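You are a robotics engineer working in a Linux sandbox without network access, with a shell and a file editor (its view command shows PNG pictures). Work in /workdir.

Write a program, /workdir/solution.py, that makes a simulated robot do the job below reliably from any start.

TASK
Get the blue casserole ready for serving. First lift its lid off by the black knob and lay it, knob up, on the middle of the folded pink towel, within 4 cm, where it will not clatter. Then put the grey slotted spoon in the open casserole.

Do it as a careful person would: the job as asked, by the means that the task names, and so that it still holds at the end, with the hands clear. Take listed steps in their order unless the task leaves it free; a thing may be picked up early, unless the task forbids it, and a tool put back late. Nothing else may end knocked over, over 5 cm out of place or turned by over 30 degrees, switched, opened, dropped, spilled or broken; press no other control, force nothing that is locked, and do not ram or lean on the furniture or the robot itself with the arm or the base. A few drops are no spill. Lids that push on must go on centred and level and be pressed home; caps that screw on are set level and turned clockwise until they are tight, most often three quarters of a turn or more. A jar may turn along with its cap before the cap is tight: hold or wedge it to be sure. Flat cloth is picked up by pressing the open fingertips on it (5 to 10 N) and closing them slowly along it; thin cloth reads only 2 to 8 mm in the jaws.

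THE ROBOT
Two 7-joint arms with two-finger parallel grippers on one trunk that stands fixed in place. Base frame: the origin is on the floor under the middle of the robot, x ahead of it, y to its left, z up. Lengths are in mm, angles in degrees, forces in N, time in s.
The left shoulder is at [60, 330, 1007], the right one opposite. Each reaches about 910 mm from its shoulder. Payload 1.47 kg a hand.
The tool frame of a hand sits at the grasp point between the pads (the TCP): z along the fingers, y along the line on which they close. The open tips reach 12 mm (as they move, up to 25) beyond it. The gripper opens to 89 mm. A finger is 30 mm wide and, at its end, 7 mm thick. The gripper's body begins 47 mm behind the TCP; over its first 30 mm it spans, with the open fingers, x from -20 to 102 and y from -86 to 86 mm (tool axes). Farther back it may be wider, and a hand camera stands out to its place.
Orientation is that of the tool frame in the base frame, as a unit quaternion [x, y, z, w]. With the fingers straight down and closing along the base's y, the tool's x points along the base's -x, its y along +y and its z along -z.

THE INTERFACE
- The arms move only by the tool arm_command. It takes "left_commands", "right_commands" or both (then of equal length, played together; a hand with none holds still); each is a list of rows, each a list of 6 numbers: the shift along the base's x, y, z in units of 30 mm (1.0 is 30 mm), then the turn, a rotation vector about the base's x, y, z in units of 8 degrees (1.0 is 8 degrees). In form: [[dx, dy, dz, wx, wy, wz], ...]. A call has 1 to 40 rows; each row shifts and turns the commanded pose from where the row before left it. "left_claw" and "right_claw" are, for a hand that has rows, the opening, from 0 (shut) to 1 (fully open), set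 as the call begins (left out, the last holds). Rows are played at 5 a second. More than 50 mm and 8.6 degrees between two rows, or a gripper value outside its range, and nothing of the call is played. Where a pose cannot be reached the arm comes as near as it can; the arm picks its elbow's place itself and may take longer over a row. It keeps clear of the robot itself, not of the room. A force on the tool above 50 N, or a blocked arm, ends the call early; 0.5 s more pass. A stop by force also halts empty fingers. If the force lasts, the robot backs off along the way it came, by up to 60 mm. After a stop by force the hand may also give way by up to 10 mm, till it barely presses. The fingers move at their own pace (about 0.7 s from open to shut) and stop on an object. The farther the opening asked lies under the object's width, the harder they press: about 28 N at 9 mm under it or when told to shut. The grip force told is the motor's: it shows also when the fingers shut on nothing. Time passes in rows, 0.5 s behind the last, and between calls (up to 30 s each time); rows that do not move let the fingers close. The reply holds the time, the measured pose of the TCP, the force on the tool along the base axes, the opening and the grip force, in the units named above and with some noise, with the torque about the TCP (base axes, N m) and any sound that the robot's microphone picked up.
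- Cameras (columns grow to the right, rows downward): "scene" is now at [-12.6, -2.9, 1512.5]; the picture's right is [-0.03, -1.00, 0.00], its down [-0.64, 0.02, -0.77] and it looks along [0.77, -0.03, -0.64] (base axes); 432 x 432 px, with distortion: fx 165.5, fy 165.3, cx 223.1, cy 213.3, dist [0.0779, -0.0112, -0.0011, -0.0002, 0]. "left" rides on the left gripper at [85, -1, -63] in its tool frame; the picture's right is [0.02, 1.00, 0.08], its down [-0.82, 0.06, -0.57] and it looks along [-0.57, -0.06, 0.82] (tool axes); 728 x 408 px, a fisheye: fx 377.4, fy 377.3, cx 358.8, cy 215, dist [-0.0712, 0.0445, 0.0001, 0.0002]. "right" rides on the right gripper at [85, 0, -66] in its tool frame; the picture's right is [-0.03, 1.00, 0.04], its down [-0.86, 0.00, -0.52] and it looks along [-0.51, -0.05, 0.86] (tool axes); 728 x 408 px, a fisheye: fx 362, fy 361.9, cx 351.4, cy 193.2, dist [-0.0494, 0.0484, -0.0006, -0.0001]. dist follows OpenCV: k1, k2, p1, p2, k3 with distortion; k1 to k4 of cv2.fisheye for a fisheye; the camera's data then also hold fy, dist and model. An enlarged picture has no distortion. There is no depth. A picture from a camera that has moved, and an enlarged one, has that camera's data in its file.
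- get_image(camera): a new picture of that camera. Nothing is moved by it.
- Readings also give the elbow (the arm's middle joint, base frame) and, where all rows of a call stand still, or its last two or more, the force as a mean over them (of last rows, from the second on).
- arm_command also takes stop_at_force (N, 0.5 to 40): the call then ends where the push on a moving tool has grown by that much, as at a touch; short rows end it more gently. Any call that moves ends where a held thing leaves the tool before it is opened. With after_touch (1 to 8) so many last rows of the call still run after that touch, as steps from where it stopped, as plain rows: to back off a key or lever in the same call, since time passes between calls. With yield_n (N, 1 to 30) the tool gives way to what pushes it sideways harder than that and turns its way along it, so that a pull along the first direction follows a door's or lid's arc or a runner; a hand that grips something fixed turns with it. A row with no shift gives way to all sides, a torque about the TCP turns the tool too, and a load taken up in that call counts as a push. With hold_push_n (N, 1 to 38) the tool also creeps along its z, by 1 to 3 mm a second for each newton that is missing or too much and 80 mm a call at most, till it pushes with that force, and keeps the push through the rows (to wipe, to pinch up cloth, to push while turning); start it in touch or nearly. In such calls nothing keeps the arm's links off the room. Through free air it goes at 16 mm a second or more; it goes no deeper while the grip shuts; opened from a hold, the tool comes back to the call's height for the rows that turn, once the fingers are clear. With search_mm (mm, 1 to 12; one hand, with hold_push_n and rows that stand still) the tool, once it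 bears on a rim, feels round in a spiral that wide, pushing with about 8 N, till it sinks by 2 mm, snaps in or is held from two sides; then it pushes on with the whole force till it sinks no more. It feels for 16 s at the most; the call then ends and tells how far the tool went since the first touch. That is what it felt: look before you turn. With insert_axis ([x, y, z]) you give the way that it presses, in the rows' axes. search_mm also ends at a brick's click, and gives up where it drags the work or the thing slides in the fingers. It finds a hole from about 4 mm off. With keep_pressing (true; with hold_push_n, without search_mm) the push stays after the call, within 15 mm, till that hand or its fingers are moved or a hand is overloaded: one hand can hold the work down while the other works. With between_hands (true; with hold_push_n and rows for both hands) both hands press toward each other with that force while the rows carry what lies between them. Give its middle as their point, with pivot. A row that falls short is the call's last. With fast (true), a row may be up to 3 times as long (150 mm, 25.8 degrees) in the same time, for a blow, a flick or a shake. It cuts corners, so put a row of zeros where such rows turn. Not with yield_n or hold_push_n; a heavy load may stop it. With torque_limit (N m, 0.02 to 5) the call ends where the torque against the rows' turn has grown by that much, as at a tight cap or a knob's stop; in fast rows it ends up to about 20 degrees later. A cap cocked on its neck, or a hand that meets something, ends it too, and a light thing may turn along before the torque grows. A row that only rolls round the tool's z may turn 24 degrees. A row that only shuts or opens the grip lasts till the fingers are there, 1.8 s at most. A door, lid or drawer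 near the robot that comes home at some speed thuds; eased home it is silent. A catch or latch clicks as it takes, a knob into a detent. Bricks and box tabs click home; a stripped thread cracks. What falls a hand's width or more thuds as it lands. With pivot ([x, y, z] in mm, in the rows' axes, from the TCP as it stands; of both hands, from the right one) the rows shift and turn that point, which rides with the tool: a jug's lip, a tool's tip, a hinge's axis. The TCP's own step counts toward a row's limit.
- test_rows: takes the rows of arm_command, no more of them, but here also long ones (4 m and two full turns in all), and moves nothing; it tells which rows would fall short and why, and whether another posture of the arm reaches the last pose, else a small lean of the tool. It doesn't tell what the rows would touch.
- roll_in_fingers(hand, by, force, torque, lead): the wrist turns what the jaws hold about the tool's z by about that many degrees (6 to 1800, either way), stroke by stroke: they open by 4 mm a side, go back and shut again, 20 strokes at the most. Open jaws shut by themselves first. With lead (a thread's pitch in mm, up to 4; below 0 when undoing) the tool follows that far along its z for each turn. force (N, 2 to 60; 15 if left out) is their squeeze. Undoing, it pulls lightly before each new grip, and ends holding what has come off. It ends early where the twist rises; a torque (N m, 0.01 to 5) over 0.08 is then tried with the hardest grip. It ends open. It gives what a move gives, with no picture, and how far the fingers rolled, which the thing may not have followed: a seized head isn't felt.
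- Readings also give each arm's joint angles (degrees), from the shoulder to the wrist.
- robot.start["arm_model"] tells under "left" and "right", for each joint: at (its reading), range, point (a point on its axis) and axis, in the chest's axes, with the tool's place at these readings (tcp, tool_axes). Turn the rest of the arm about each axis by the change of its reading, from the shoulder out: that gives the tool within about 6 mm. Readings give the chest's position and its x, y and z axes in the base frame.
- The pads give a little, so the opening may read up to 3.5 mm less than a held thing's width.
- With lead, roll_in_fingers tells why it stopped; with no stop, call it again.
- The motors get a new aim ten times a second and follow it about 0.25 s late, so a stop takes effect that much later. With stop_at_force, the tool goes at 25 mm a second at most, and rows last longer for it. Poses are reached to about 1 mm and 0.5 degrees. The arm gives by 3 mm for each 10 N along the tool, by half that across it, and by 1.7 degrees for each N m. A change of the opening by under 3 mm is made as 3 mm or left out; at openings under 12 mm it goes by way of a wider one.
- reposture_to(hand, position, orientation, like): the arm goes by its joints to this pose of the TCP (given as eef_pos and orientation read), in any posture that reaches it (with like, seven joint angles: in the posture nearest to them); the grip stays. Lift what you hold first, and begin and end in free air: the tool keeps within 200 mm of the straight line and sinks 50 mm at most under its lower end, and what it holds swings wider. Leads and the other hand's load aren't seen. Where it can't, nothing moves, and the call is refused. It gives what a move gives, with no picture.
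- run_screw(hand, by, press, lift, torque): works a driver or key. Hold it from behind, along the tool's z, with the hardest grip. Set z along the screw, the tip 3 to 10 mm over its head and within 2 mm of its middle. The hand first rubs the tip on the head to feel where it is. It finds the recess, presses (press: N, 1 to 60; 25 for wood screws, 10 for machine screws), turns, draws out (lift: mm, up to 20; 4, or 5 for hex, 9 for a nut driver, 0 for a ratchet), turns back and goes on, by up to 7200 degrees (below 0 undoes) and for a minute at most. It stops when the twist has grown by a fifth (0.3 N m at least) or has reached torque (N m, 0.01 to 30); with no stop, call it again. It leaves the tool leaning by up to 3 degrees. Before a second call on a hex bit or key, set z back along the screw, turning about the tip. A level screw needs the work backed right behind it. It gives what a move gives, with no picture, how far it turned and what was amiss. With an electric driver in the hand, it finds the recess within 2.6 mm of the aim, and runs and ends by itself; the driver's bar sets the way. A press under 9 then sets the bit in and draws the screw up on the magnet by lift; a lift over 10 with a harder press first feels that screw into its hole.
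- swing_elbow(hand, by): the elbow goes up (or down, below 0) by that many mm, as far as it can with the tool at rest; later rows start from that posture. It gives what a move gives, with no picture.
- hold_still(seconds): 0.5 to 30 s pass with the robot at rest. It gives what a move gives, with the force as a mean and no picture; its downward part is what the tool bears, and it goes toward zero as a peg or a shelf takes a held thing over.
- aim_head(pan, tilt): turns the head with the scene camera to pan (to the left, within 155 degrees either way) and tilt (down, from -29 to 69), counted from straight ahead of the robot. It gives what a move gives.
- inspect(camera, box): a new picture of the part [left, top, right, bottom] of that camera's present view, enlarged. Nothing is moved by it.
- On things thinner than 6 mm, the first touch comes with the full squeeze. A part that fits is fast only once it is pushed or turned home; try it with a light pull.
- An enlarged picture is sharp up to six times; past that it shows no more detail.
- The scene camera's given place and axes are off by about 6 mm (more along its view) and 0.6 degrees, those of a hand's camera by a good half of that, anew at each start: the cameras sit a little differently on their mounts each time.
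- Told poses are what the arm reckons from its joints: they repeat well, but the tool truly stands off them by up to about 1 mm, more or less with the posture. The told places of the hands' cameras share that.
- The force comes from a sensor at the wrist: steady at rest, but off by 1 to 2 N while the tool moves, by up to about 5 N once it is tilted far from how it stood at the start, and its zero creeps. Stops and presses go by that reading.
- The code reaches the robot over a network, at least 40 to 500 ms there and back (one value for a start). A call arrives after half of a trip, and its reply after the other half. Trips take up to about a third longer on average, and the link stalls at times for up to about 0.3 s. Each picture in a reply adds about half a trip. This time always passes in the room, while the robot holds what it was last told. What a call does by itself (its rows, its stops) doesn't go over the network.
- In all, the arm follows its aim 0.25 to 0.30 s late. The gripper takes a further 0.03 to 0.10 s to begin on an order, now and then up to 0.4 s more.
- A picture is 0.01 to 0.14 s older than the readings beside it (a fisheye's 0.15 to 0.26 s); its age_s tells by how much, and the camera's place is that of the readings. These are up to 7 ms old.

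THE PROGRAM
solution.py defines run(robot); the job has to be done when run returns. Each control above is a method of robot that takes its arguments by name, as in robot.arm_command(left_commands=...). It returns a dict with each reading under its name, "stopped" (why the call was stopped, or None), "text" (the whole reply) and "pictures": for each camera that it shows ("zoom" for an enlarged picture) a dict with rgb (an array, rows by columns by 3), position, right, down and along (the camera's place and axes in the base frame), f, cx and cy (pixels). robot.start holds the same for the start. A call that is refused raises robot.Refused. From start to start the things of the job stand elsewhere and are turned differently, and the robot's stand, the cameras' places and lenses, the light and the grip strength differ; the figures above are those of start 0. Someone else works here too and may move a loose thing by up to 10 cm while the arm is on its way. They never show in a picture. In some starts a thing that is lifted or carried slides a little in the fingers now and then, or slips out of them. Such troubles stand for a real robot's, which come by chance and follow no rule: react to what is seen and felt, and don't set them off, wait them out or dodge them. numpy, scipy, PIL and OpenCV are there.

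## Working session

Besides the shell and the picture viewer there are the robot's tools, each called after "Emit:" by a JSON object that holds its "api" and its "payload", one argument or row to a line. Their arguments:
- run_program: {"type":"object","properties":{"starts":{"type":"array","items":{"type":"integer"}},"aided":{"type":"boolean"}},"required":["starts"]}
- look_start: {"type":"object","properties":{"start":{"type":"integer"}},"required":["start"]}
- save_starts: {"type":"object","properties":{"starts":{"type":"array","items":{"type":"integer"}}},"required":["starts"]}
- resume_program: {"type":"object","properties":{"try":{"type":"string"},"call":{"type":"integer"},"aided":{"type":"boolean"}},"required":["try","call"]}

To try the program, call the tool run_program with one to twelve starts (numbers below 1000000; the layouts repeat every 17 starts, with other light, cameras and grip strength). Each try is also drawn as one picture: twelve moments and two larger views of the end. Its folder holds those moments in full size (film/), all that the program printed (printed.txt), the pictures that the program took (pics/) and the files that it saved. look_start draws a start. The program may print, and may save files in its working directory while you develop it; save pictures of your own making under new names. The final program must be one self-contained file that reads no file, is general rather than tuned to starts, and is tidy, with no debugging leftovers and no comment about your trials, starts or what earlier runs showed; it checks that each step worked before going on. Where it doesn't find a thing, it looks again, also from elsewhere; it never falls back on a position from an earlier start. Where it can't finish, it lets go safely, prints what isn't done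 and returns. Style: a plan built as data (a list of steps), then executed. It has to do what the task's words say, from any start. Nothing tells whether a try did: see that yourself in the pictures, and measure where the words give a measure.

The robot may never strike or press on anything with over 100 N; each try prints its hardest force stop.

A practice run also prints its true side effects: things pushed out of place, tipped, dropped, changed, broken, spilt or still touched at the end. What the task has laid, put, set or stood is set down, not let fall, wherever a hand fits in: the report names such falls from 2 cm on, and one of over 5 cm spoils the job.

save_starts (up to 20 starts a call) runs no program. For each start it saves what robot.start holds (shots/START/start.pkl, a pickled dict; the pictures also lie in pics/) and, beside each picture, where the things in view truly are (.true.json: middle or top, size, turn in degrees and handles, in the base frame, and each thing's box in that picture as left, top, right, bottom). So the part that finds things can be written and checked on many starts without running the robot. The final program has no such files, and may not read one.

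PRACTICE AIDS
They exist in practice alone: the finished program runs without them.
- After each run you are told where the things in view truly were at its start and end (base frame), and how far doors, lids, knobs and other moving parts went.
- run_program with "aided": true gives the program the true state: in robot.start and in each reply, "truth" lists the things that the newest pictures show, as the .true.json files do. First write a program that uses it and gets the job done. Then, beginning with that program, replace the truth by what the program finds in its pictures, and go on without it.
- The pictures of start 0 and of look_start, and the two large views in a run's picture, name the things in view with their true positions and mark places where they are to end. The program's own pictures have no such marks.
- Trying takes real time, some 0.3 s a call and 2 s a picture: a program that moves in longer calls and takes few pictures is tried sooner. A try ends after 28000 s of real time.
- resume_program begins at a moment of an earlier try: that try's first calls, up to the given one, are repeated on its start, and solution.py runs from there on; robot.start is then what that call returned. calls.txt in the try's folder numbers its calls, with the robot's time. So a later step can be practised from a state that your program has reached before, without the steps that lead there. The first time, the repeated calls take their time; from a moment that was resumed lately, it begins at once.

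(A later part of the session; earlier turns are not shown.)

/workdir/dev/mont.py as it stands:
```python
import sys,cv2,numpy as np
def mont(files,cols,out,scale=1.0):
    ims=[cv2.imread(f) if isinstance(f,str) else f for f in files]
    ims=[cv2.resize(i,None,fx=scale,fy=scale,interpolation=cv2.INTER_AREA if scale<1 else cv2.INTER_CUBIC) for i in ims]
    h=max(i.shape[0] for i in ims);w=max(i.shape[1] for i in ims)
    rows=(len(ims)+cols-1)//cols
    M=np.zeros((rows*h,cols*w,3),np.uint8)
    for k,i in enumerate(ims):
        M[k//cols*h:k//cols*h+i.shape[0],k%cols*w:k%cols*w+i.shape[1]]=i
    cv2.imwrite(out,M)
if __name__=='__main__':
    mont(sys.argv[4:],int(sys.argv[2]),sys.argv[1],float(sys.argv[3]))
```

View /workdir/dev/m1.png

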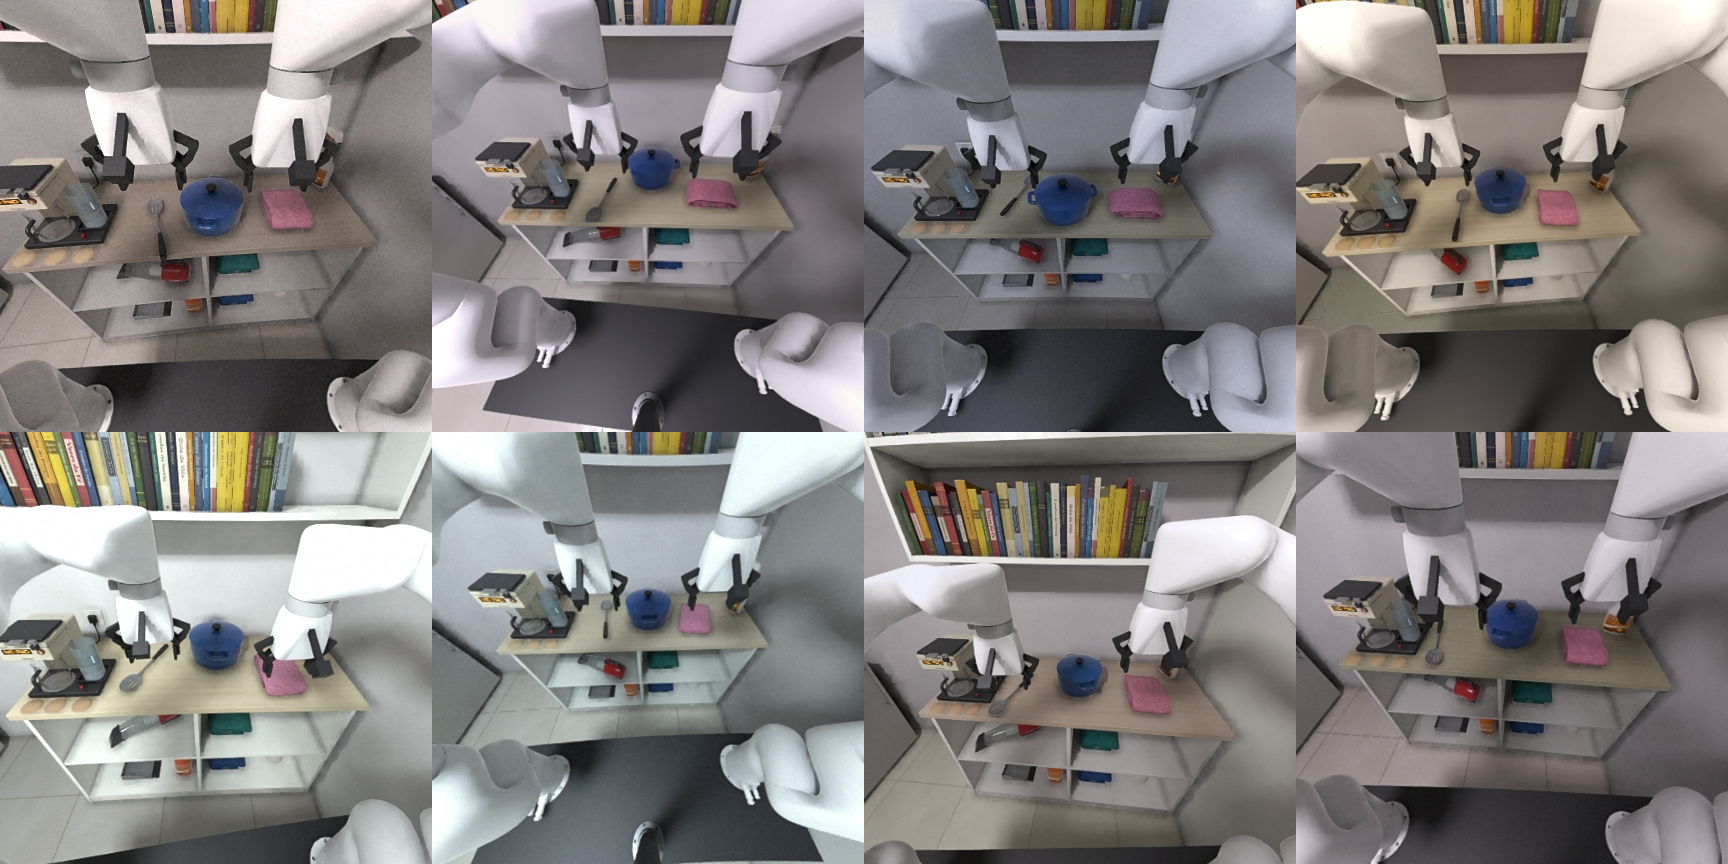

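View /workdir/dev/m2.png

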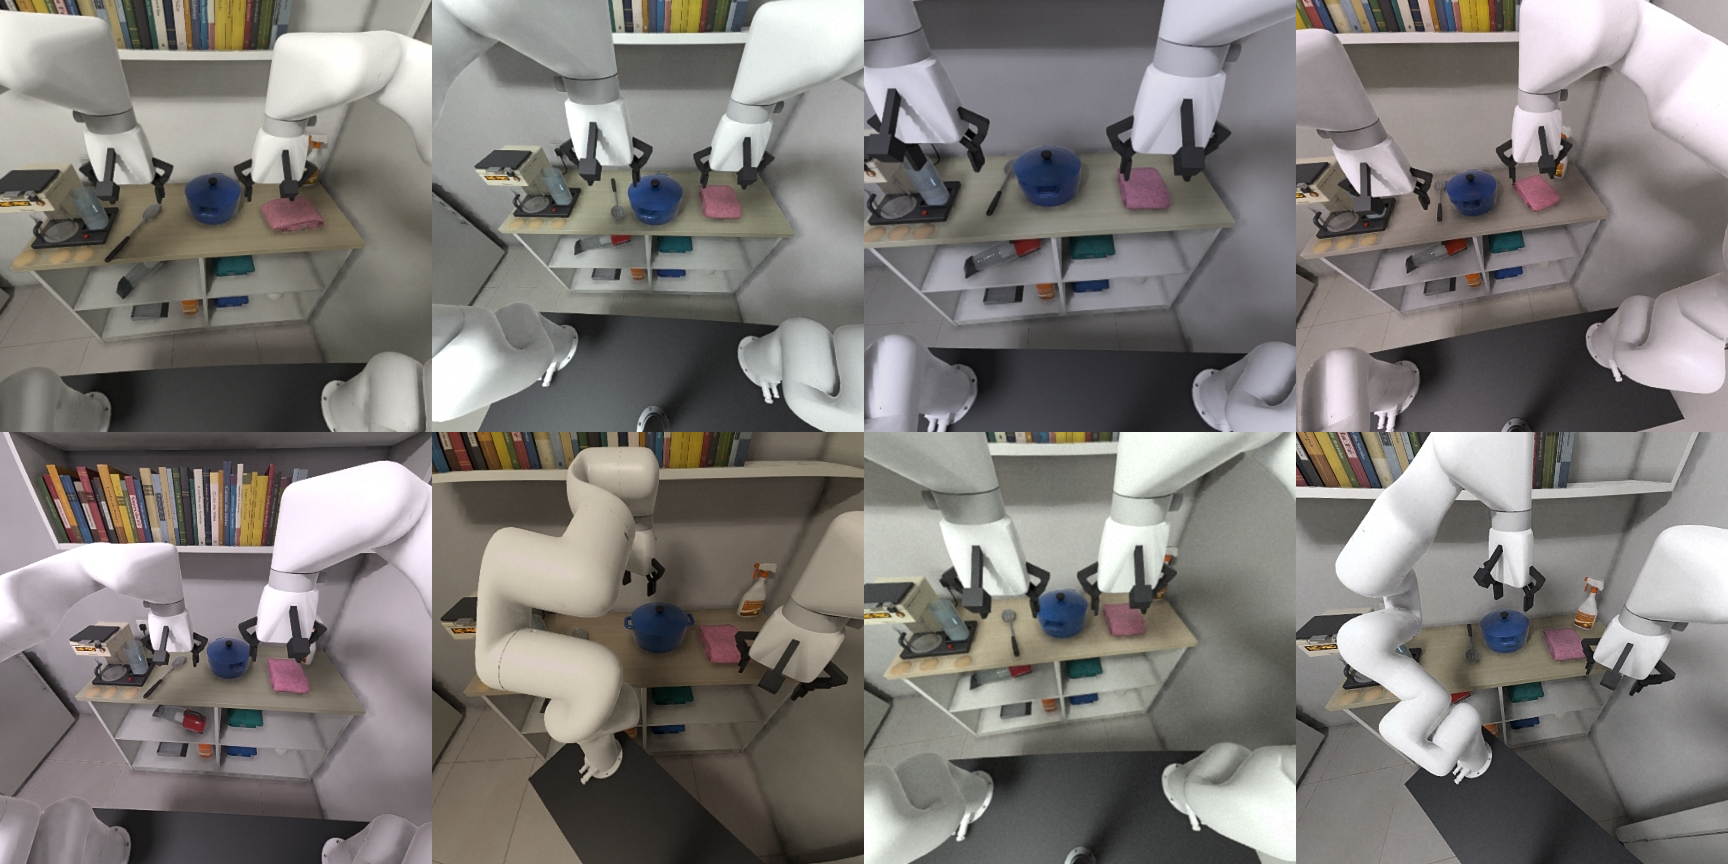

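View /workdir/dev/m3.png

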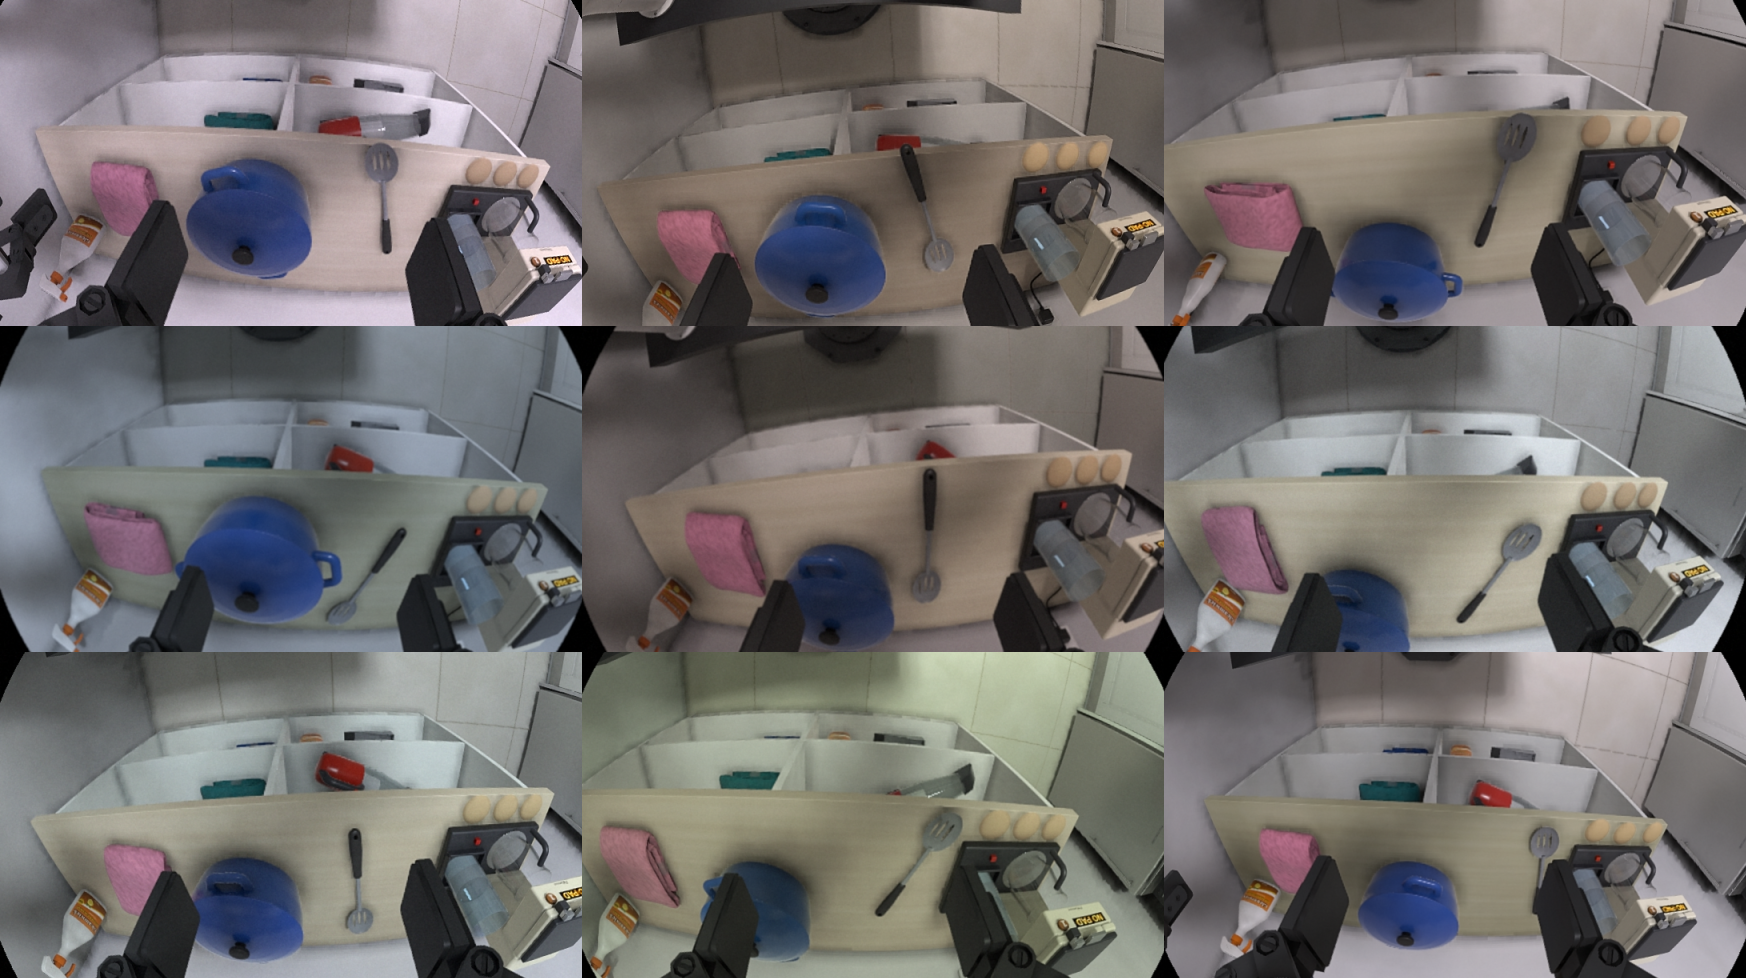

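View /workdir/dev/m4.png

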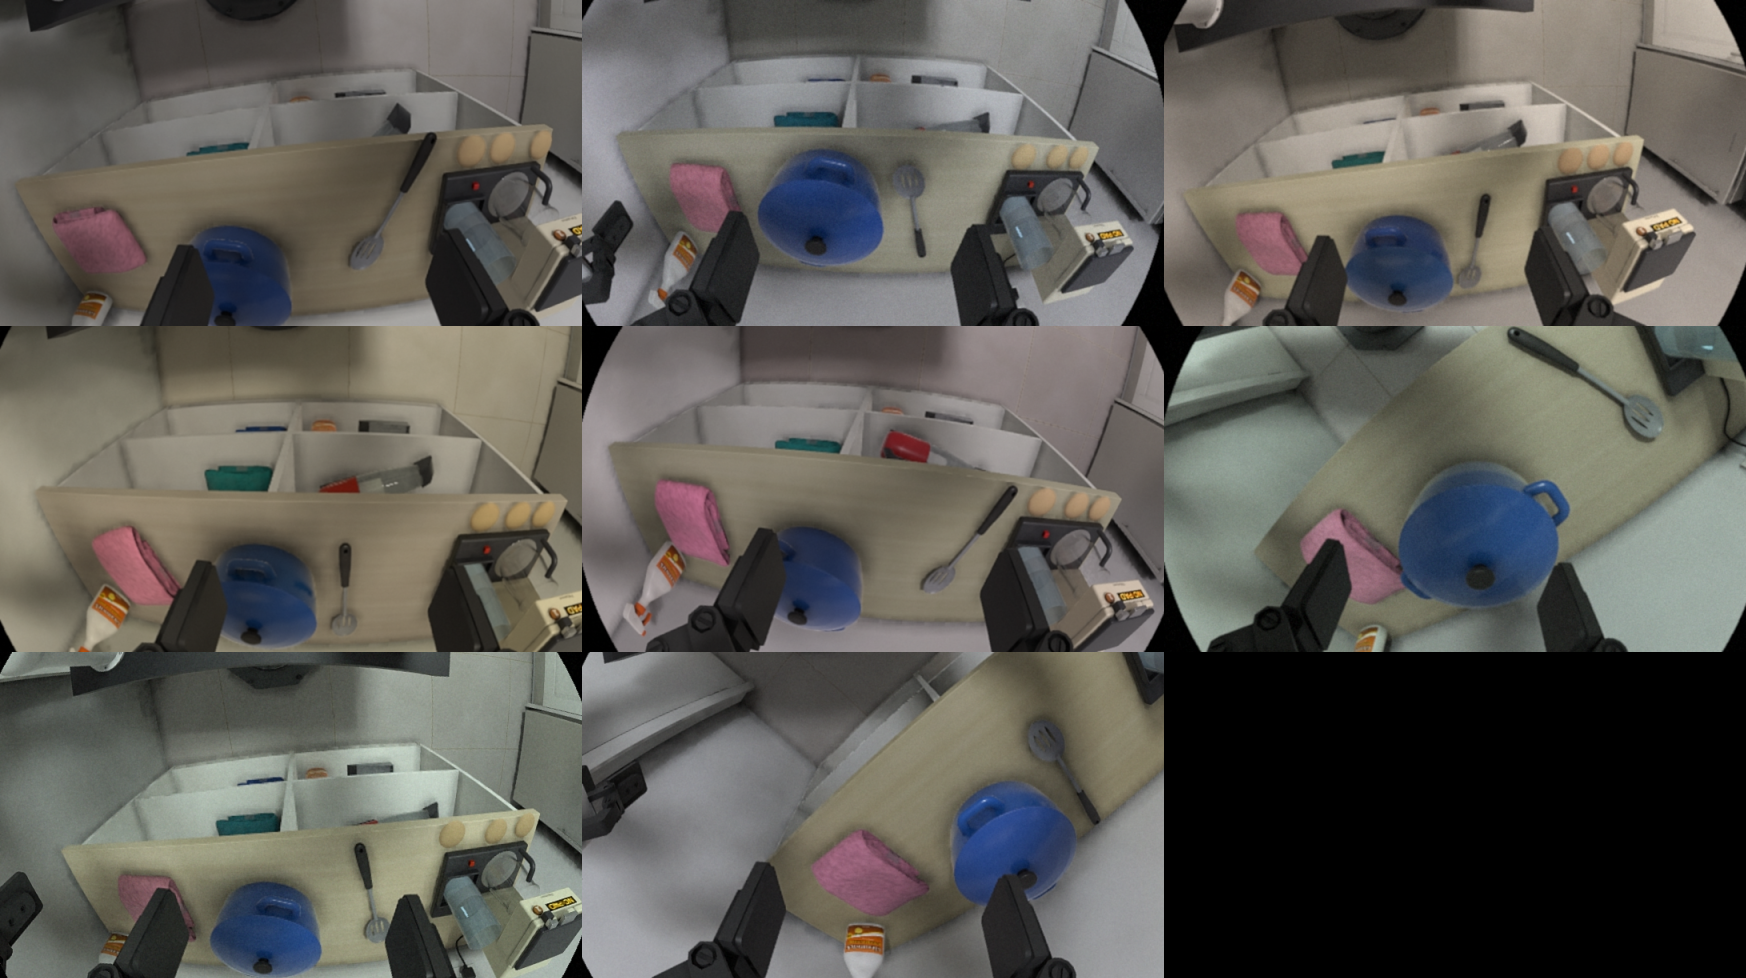

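```bash
cd /workdir; cat > solution.py <<'E'
import numpy as np, pickle
from scipy.spatial.transform import Rotation as Rot
def frame(az, tilt, roll=0):
    # camera outward
    R0=np.array([[1,0,0],[0,-1,0],[0,0,-1.]])
    return Rot.from_euler('z',az,degrees=True).as_matrix()@Rot.from_euler('y',-tilt,degrees=True).as_matrix()@R0@Rot.from_euler('z',roll,degrees=True).as_matrix()
def run(robot):
    s=robot.start
    T={t['name']:t for t in s['truth']} if isinstance(s['truth'],list) else s['truth']
    print(s['truth'])
    print([m for m in dir(robot) if not m.startswith('_')])
    r=robot.inspect(camera='scene',box=[140,170,320,270])
    print({k:v for k,v in r['pictures']['zoom'].items() if k!='rgb'}, r['pictures']['zoom']['rgb'].shape, list(r.keys()))
    print(r['text'])
    r=robot.reposture_to(hand='right',position=[400,-200,1150],orientation=Rot.from_matrix(frame(25,35)).as_quat().tolist())
    print(r['text'])
    r=robot.get_image(camera='right'); print(r['text'], list(r.keys()))
    r=robot.reposture_to(hand='left',position=[450,280,1150],orientation=Rot.from_matrix(frame(0,35)).as_quat().tolist())
    print(r['text'])
    r=robot.get_image(camera='left')
    r=robot.get_image(camera='scene')
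    r=robot.test_rows(right_commands=[[5,3,0,0,0,0],[5,3,0,0,0,0],[5,3,0,0,0,0],[5,3,0,0,0,0]]); print(r)
    r=robot.arm_command(left_commands=[[0.5,0,-0.5,0,0,0]]*10); print(r['text'], list(r.get('pictures',{}).keys()))
    r=robot.get_image(camera='left')
    r=robot.inspect(camera='left',box=[200,40,520,360])
    print({k:v for k,v in r['pictures']['zoom'].items() if k!='rgb'}, r['pictures']['zoom']['rgb'].shape)
    r=robot.reposture_to(hand='right',position=[480,-100,990],orientation=Rot.from_matrix(frame(30,95)).as_quat().tolist())
    print(r['text'])
    r=robot.get_image(camera='right')
    r=robot.inspect(camera='right',box=[250,20,470,200])
E
```

```text
(no output)
```

Emit:
{"api": "run_program", "payload": {
  "starts": [0],
  "aided": true
}}

```text
start 0: the program ran to its end; ended at 18 s after 13 calls; force stops 1, the hardest at 82 N; side effects: casserole is still touched; picture: runs/002_start0/film.png
truly, at the start (base frame, mm): casserole lid middle [631.0, -4.0, 986.0], turned -163.0 degrees; folded hand towel middle [667.0, -314.0, 885.0], turned 179.0 degrees; slotted spoon middle [616.0, 260.0, 870.0], turned -164.0 degrees; casserole middle [631.0, -4.0, 912.0], turned -163.0 degrees
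truly, at the end (base frame, mm): casserole lid middle [630.0, -3.0, 986.0], turned -162.0 degrees; folded hand towel middle [667.0, -314.0, 885.0], turned 179.0 degrees; slotted spoon middle [616.0, 260.0, 870.0], turned -164.0 degrees; casserole middle [630.0, -3.0, 912.0], turned -162.0 degrees; water tank middle [652.0, 443.0, 963.0], turned 179.0 degrees; warming plate switch middle [579.0, 462.0, 888.0], slid to 0.0 (shut 0.0, open 20.0); coffee pad middle [519.0, 457.0, 863.0], turned 179.0 degrees; pad coffee maker brew button middle [561.0, 515.0, 1077.0], slid to -0.0 (shut 0.0, open 3.0); pad coffee maker lid latch middle [555.0, 519.0, 1107.0], slid to 0.0 (shut 0.0, open 20.0); pad coffee maker middle [658.0, 521.0, 984.0], turned -91.0 degrees; coffee jug middle [599.0, 567.0, 940.0], turned -91.0 degrees; coffee pad middle [520.0, 535.0, 863.0], turned 179.0 degrees; pad coffee maker lid middle [625.0, 569.0, 1116.0], turned to -0.0 degrees (shut 0.0, open 100.0); coffee pad middle [521.0, 613.0, 863.0], turned 179.0 degrees; pad coffee maker cord middle [873.0, 548.0, 878.0]; pad coffee maker plug middle [948.0, 531.0, 979.0], turned -91.0 degrees
truly, parts that move: pad coffee maker lid latch slides from 0 (shut) to 20 (open) mm: 0 at the start, 0 to 0 on the way, 0 at the end; pad coffee maker brew button slides from 0 (shut) to 3 (open) mm: -0 at the start, -0 to -0 on the way, -0 at the end; pad coffee maker lid turns from 0 (shut) to 100 (open) degrees: -0 at the start, -0 to -0 on the way, -0 at the end; warming plate switch slides from 0 (shut) to 20 (open) mm: 0 at the start, 0 to 0 on the way, 0 at the end; hand vacuum power button slides from 0 (shut) to 2 (open) mm: -0 at the start, -0 to -0 on the way, -0 at the end
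'centre': [599.0, 567.0, 940.0], 'size': [104.0, 148.0, 116.0], 'yaw': -91.0, 'tilt': 0, 'foot_top_z': [883.0, 998.0]}, {'name': 'pad coffee maker', 'centre': [658.0, 521.0, 984.0], 'size': [250.0, 200.0, 250.0], 'yaw': -91.0, 'tilt': 0, 'foot_top_z': [859.0, 1109.0]}, {'name': 'coffee pad', 'centre': [521.0, 613.0, 863.0], 'size': [68.0, 68.0, 8.0], 'yaw': 179.0, 'tilt': 0, 'foot_top_z': [859.0, 867.0]}], 'pictures': {}}
time_s: 11.2
left_eef_pos: [600.5, 279.4, 1000.5]
left_orientation: [0.954, 0.0, 0.301, -0.001]
left_contact_force: [-1.8, 0.1, -1.7]
left_wrist_torque: [-0.04, -0.37, -0.02]
left_gripper_width: 88.8
left_grip_force: 0.0
left_joint angles: [-77.0, -34.2, 77.6, 128.8, 58.0, 33.3, -34.1]
left_elbow: [75.0, 167.0, 1255.9]
right_eef_pos: [339.8, -151.7, 1220.4]
right_orientation: [0.336, 0.932, 0.131, -0.011]
right_contact_force: [1.1, -0.3, -0.7]
right_wrist_torque: [0.07, 0.15, 0.05]
right_gripper_width: 88.8
right_grip_force: 0.1
right_joint angles: [38.7, -30.5, -9.0, 106.0, 6.0, 93.4, -109.0]
right_elbow: [-15.9, -401.0, 1286.1]
left joints allow a turn about the tool's z of: [180.0, -220.0]
chest position: [-0.1, 0.1, 1007.0]
chest axes: [[1.0, 0.0, 0.0], [0.0, 1.0, 0.0], [0.0, 0.0, 1.0]]
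head pan, tilt: [-1.9, 40.0]
stops so far: 1 []
{'position': array([ 633.2,  279.6, 1101.4]), 'right': array([ 0.0569, -0.9968, -0.0561]), 'down': array([-0.9984, -0.0566, -0.0052]), 'along': array([ 0.0021,  0.0564, -0.9984]), 'f': 721.0, 'cx': 360.7, 'cy': 403.3, 'age_s': 0.225} (728, 728, 3)
time_s: 16.3
left_eef_pos: [600.4, 278.8, 1000.2]
left_orientation: [0.953, -0.001, 0.301, -0.001]
left_contact_force: [-1.4, 0.2, -1.3]
left_wrist_torque: [-0.07, -0.29, -0.04]
left_gripper_width: 88.8
left_grip_force: 0.1
left_joint angles: [-76.9, -34.3, 77.5, 128.9, 58.2, 33.1, -34.1]
left_elbow: [75.0, 167.0, 1254.7]
right_eef_pos: [438.7, 36.6, 1010.8]
right_orientation: [-0.3, 0.59, 0.624, 0.416]
right_contact_force: [6.4, -2.6, -3.8]
right_wrist_torque: [0.48, -0.18, 0.97]
right_gripper_width: 84.8
right_grip_force: 0.3
right_joint angles: [-41.3, 14.3, 64.2, 140.1, 112.3, 70.9, 53.9]
right_elbow: [162.0, -357.0, 1285.0]
chest position: [0.1, -0.3, 1007.0]
chest axes: [[1.0, -0.0001, -0.0001], [0.0001, 1.0, 0.0002], [0.0001, -0.0002, 1.0]]
head pan, tilt: [-1.9, 40.0]
stops so far: 2, the hardest at 82 N
stopped (right hand): the force on the tool passed its limit at 82 N (the readings are from after the stop); the commanded pose is now the measured one
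```

```bash
cd /workdir; ls runs/002_start0 runs/002_start0/pics; cat runs/002_start0/calls.txt | cut -c1-200; cut -c1-400 runs/002_start0/printed.txt | grep -v -E "^(left|right)_(contact|wrist|grip|elbow)|^chest|^head" | head -60
```

```text
runs/002_start0:
calls.txt
film
film.png
pics
printed.txt
solution.py

runs/002_start0/pics:
000_left.json
000_left.png
000_right.json
000_right.png
000_scene.json
000_scene.png
001_zoom.json
001_zoom.png
003_right.json
003_right.png
006_left.json
006_left.png
007_scene.json
007_scene.png
010_left.json
010_left.png
011_zoom.json
011_zoom.png
014_right.json
014_right.png
015_zoom.json
015_zoom.png
1 0.2 s inspect
2 3.1 s reposture_to
3 3.5 s get_image
4 6.8 s reposture_to
5 7.2 s get_image
6 7.8 s get_image
7 8.3 s test_rows
8 11.2 s arm_command
9 11.5 s get_image
10 12.0 s inspect
11 16.3 s reposture_to
12 16.7 s get_image
13 17.2 s inspect
[{'name': 'casserole lid', 'centre': [631.0, -4.0, 986.0], 'size': [233.0, 233.0, 57.0], 'yaw': -163.0, 'tilt': 0, 'foot_top_z': [958.0, 1015.0], 'handles': [[631.0, -4.0, 1009.0]]}, {'name': 'folded hand towel', 'centre': [667.0, -314.0, 885.0], 'size': [238.0, 176.0, 55.0], 'yaw': 179.0, 'tilt': 0, 'foot_top_z': [849.0, 922.0]}, {'name': 'slotted spoon', 'centre': [616.0, 260.0, 870.0], 'size': 
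['Refused', 'start']
{'position': array([ -12.6,   -2.9, 1512.5]), 'right': array([-0.033 , -0.9995,  0.    ]), 'down': array([-0.6426,  0.0212, -0.7659]), 'along': array([ 0.7655, -0.0252, -0.6429]), 'f': 405.7, 'cx': 199.9, 'cy': 199.6, 'age_s': 0.045} (432, 432, 3) ['stopped', 'text', '2.45 times; it has an f, cx and cy of its own', 'truth', 'pictures']
2.45 times; it has an f, cx and cy of its own
time_s: 3.1
left_eef_pos: [306.3, 90.6, 1263.4]
left_orientation: [0.0, 1.0, 0.0, 0.0]
left_joint angles: [39.8, -13.5, 3.3, 80.3, 0.8, 113.1, -136.7]
right_eef_pos: [339.8, -151.7, 1220.4]
right_orientation: [0.336, 0.933, 0.13, -0.012]
right_joint angles: [38.6, -30.5, -9.0, 106.0, 6.1, 93.4, -109.0]
the right forearm leant on something, up to 29 N
stops so far: 1
stopped (right hand): the arm was blocked; the commanded pose is now the measured one
taken ['stopped', 'text', 'taken', 'truth', 'pictures']
time_s: 6.8
left_eef_pos: [449.8, 280.6, 1149.7]
left_orientation: [0.954, 0.002, 0.3, -0.001]
left_joint angles: [-52.2, -58.9, 35.5, 133.2, 46.3, 67.8, -28.5]
right_eef_pos: [339.9, -151.6, 1220.4]
right_orientation: [0.336, 0.932, 0.131, -0.011]
right_joint angles: [38.7, -30.5, -9.0, 106.0, 6.0, 93.4, -109.0]
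stops so far: 1
{'stopped': None, 'text': 'right hand would fall short: row 2, 3, 4 (row 2: the arm is stretched; short by 83.0 mm and 0.0 degrees; no clear posture reaches the last pose from here)', 'right hand would fall short': 'row 2, 3, 4 (row 2: the arm is stretched; short by 83.0 mm and 0.0 degrees; no clear posture reaches the last pose from here)', 'truth': [{'name': 'casserole lid', 'centre': [631.0, -4
time_s: 11.2
left_eef_pos: [600.5, 279.4, 1000.5]
left_orientation: [0.954, 0.0, 0.301, -0.001]
left_joint angles: [-77.0, -34.2, 77.6, 128.8, 58.0, 33.3, -34.1]
right_eef_pos: [339.8, -151.7, 1220.4]
right_orientation: [0.336, 0.932, 0.131, -0.011]
right_joint angles: [38.7, -30.5, -9.0, 106.0, 6.0, 93.4, -109.0]
left joints allow a turn about the tool's z of: [180.0, -220.0]
stops so far: 1 []
{'position': array([ 633.2,  279.6, 1101.4]), 'right': array([ 0.0569, -0.9968, -0.0561]), 'down': array([-0.9984, -0.0566, -0.0052]), 'along': array([ 0.0021,  0.0564, -0.9984]), 'f': 721.0, 'cx': 360.7, 'cy': 403.3, 'age_s': 0.225} (728, 728, 3)
time_s: 16.3
left_eef_pos: [600.4, 278.8, 1000.2]
left_orientation: [0.953, -0.001, 0.301, -0.001]
left_joint angles: [-76.9, -34.3, 77.5, 128.9, 58.2, 33.1, -34.1]
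right_eef_pos: [438.7, 36.6, 1010.8]
right_orientation: [-0.3, 0.59, 0.624, 0.416]
right_joint angles: [-41.3, 14.3, 64.2, 140.1, 112.3, 70.9, 53.9]
stops so far: 2, the hardest at 82 N
stopped (right hand): the force on the tool passed its limit at 82 N (the readings are from after the stop); the commanded pose is now the measured one
```

View /workdir/runs/002_start0/film.png

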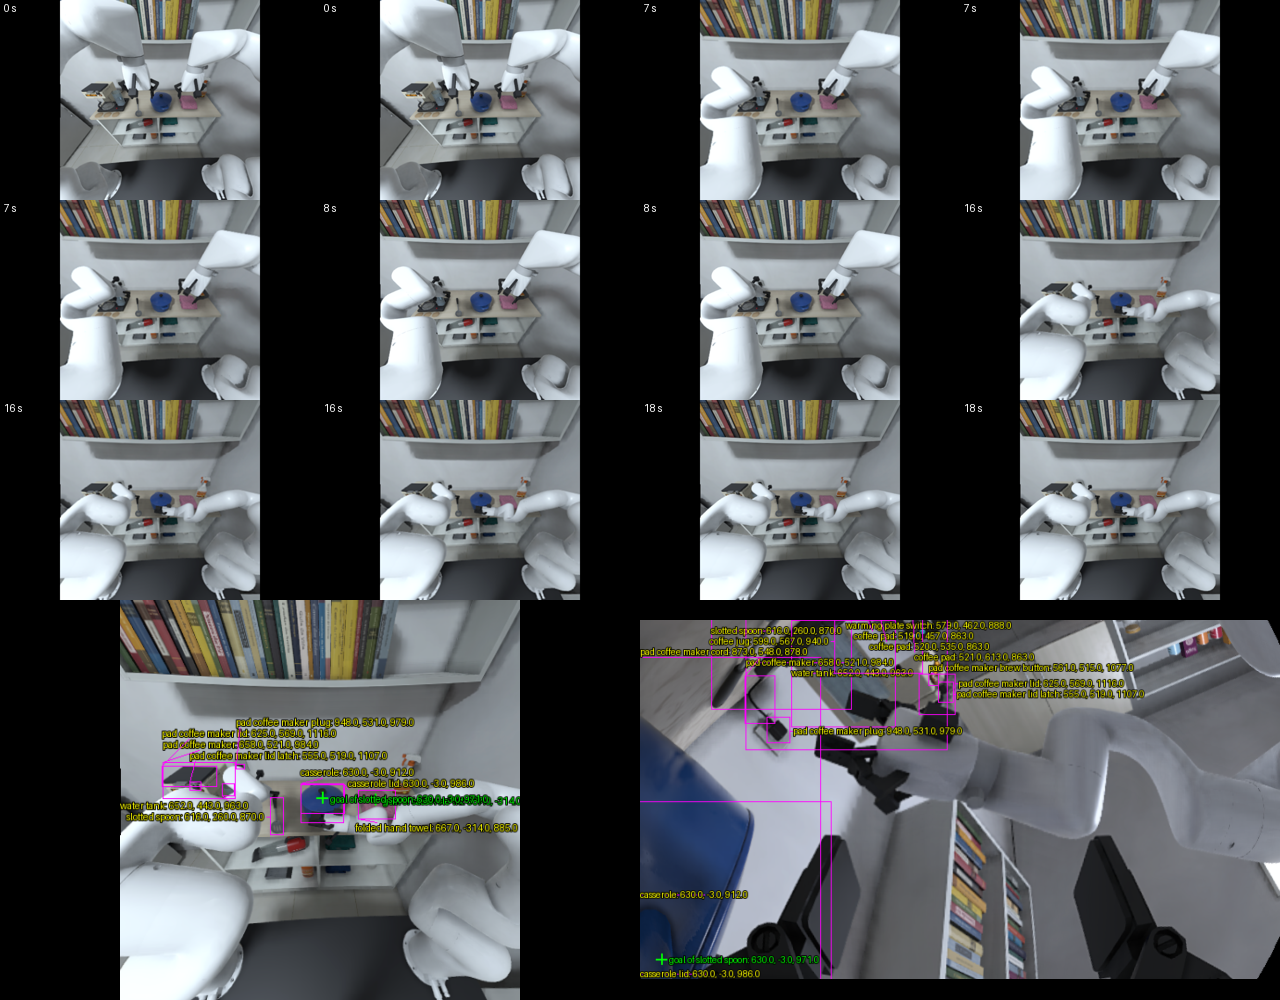

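```bash
cd /workdir; python3 dev/mont.py dev/m1.png 3 0.8 runs/002_start0/pics/001_zoom.png runs/002_start0/pics/006_left.png runs/002_start0/pics/010_left.png runs/002_start0/pics/003_right.png runs/002_start0/pics/011_zoom.png
cat > solution.py <<'E'
def run(robot):
    for pan,tilt in [(-150,20),(-100,20),(-50,20),(0,5),(50,20),(100,20),(150,20),(-90,60)]:
        r=robot.aim_head(pan=pan,tilt=tilt); print(list(r['pictures']))
        if not r['pictures']: robot.get_image(camera='scene')
E
```

```text
(no output)
```

View /workdir/dev/m1.png

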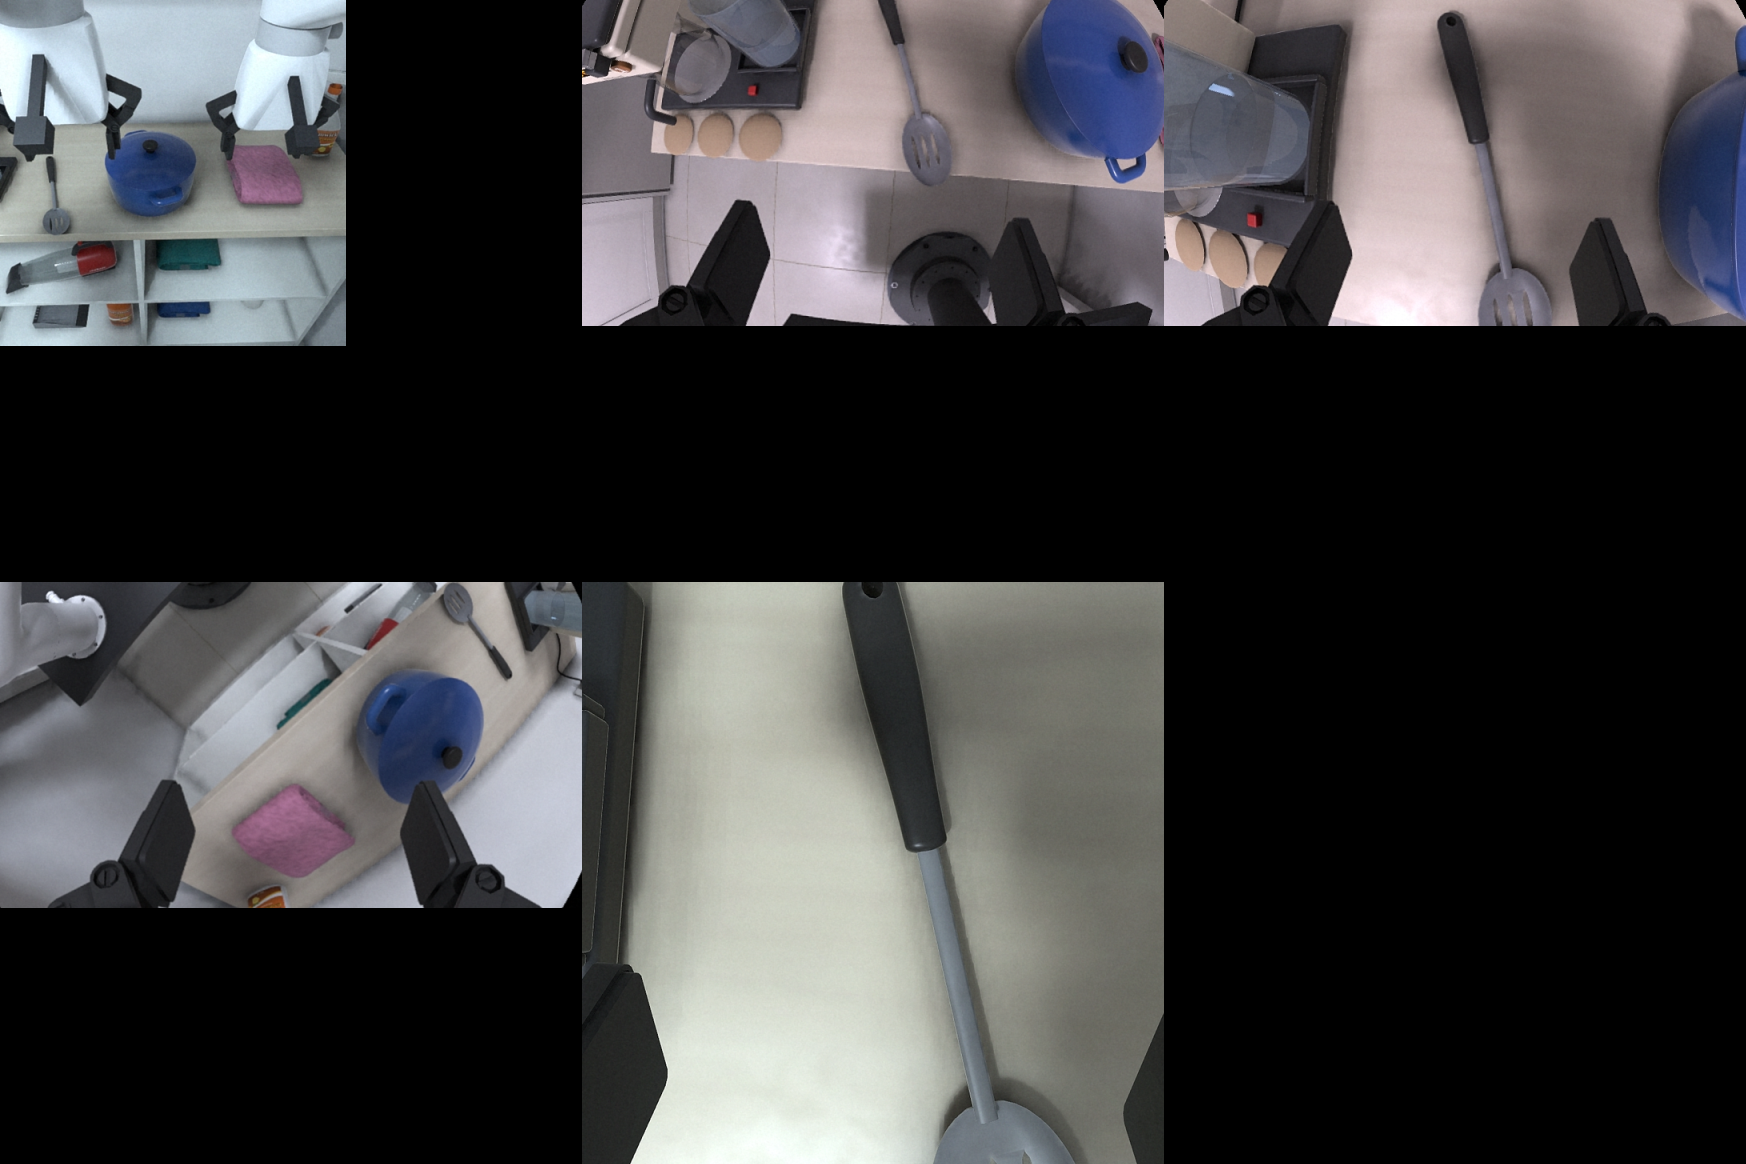

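Emit:
{"api": "run_program", "payload": {
  "starts": [0],
  "aided": true
}}

```text
start 0: the program ran to its end; ended at 23 s after 16 calls; force stops 0; side effects: none; picture: runs/003_start0/film.png
truly, at the start (base frame, mm): casserole lid middle [631.0, -4.0, 986.0], turned -163.0 degrees; folded hand towel middle [667.0, -314.0, 885.0], turned 179.0 degrees; slotted spoon middle [616.0, 260.0, 870.0], turned -164.0 degrees; casserole middle [631.0, -4.0, 912.0], turned -163.0 degrees
truly, at the end (base frame, mm): casserole lid middle [631.0, -4.0, 986.0], turned -163.0 degrees; folded hand towel middle [667.0, -314.0, 885.0], turned 179.0 degrees; slotted spoon middle [616.0, 260.0, 870.0], turned -164.0 degrees; casserole middle [631.0, -4.0, 912.0], turned -163.0 degrees
[]
[]
[]
[]
[]
[]
[]
[]
```

```bash
cd /workdir; python3 dev/mont.py dev/m1.png 4 1 $(ls runs/003_start0/pics/*scene.png | tail -8)
```

```text
(no output)
```

View /workdir/dev/m1.png

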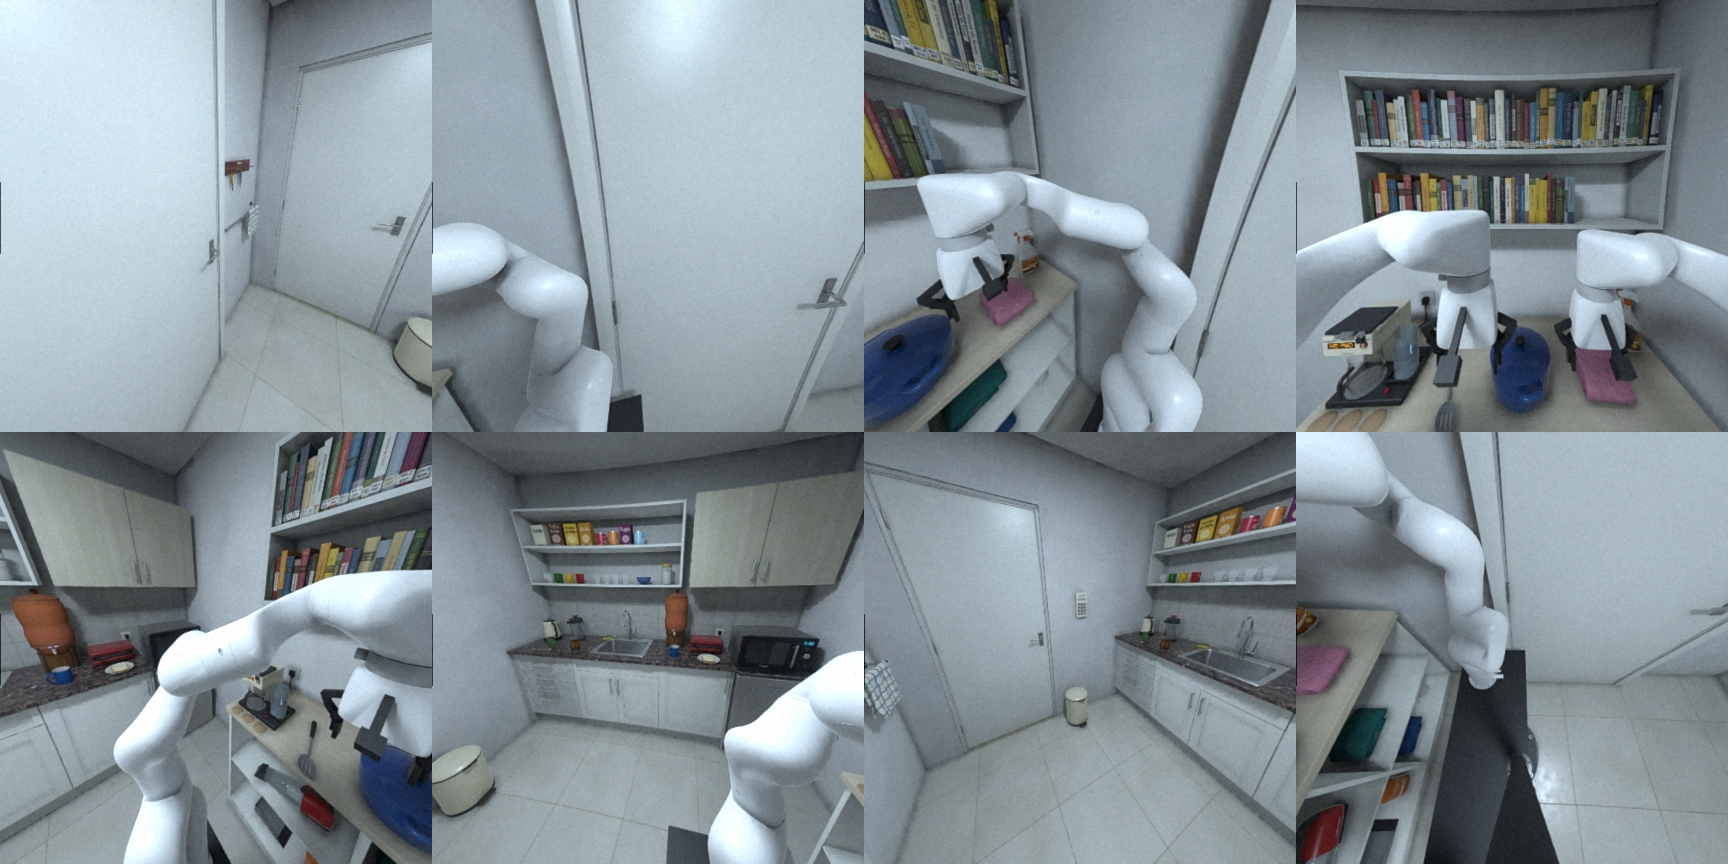

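```bash
cd /workdir; cat > dev/geo.py <<'E'
import numpy as np, cv2, json, pickle
def load(p):
    d=json.load(open(p[:-4]+'.json')); d={k:(np.array(v) if isinstance(v,list) else v) for k,v in d.items()}
    d['rgb']=cv2.imread(p)[:,:,::-1].copy(); return d
def project(pic,P):
    P=np.asarray(P,float); d=P-pic['position']
    x,y,z=d@pic['right'],d@pic['down'],d@pic['along']
    m=pic.get('model'); k=pic.get('dist')
    if m=='fisheye':
        r=np.hypot(x,y)+1e-9; t=np.arctan2(r,z); t2=t*t
        s=t*(1+t2*(k[0]+t2*(k[1]+t2*(k[2]+t2*k[3]))))/r; u,v=x*s,y*s
    else:
        z=np.maximum(z,1e-3); u,v=x/z,y/z
        if m=='radial':
            r2=np.minimum(u*u+v*v,4); s=1+r2*(k[0]+r2*(k[1]+r2*k[4]))
            u,v=u*s+2*k[2]*u*v+k[3]*(r2+2*u*u), v*s+k[2]*(r2+2*v*v)+2*k[3]*u*v
    return np.stack([pic['cx']+pic['f']*u,pic['cy']+pic.get('fy',pic['f'])*v],-1)
def rays(pic,px):
    px=np.asarray(px,float).reshape(-1,1,2)
    K=np.array([[pic['f'],0,pic['cx']],[0,pic.get('fy',pic['f']),pic['cy']],[0,0,1]])
    if pic.get('model')=='fisheye': n=cv2.fisheye.undistortPoints(px,K,np.array(pic['dist'],float))
    else: n=cv2.undistortPoints(px,K,np.array(pic.get('dist',np.zeros(5)),float))
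    n=n.reshape(-1,2); d=n[:,:1]*pic['right']+n[:,1:]*pic['down']+pic['along']
    return d/np.linalg.norm(d,axis=1,keepdims=True)
def onz(pic,px,z):
    d=rays(pic,px); return pic['position']+d*((z-pic['position'][2])/d[:,2:])
def ortho(pic,z,x0,x1,y0,y1,s):
    X,Y=np.meshgrid(np.arange(x1,x0,-s),np.arange(y1,y0,-s),indexing='ij')
    uv=project(pic,np.stack([X,Y,np.full(X.shape,z)],-1)).astype(np.float32)
    return cv2.remap(pic['rgb'],uv[...,0],uv[...,1],cv2.INTER_LINEAR)
def truth(s):
    T={}
    for c in('scene','left','right'):
        for t in json.load(open(f'/workdir/shots/{s}/pics/000_{c}.true.json'))['things']: T[t['name']]=t
    return T
E
cd dev; python3 -c "
from geo import *
import glob
fs=sorted(glob.glob('../runs/003_start0/pics/*scene.png'))[1:]
P=[load(f) for f in fs]
print('floor-door line',onz(P[7],[(1530-1296,683-432),(1620-1296,683-432),(1720-1296,671-432)],0))
print('table corner',onz(P[7],[(1397-1296,612-432)],859),onz(P[2],[(1078-864,281)],859))
print('floor',onz(P[0],[(222,358),(170,430),(250,285)],0))
l=load('../shots/0/pics/000_left.png')
print('left cam: corners',onz(l,[(45,160),(686,203),(400,362),(200,65),(197,5)],859)[:3],onz(l,[(200,65),(197,5)],0))
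r=rays(P[3],[(1660-1296,230),(1365-1296,225),(1520-1296,229)]);p=P[3]['position']
for x in (700,730,760): print(p+r*((x-p[0])/r[:,:1]))
for s in range(17):
    T=truth(s); print(s,[(k,v['centre'],v.get('size'),v.get('yaw')) for k,v in T.items() if 'spray' in k or 'bottle' in k or k=='pad coffee maker' or 'clean' in k])
"

```

```text
floor-door line [[ -200.69043214  -530.93982503     0.        ]
 [-1002.06120023  -539.94379983     0.        ]
 [-1878.61540989  -665.77171348     0.        ]]
table corner [[ 476.22279068 -612.59686123  859.        ]] [[ 490.53331519 -625.48032876  859.        ]]
floor [[ -957.54496313  -506.14570601     0.        ]
 [ -511.89237519  -594.33312135     0.        ]
 [-1780.3815536   -588.75838367     0.        ]]
left cam: corners [[ 457.80690589 -591.9694623   859.        ]
 [ 480.92791133  677.49625139  859.        ]
 [ 950.90687366  157.70633364  859.        ]] [[ 482.95434185 -632.37679432    0.        ]
 [ 236.5926335  -621.8632922     0.        ]]
[[ 700.         -578.63185387 1440.36856102]
 [ 700.          629.66318411 1461.20727991]
 [ 700.           -2.92792379 1441.88857613]]
[[ 730.         -603.27971817 1434.78374675]
 [ 730.          656.47592619 1456.50997497]
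 [ 730.           -3.05688136 1436.36849845]]
[[ 760.         -627.92758247 1429.19893249]
 [ 760.          683.28866827 1451.81267003]
 [ 760.           -3.18583893 1430.84842078]]
0 []
1 []
2 []
3 []
4 []
5 []
6 []
7 []
8 []
9 []
10 []
11 []
12 []
13 []
14 []
15 []
16 []
```

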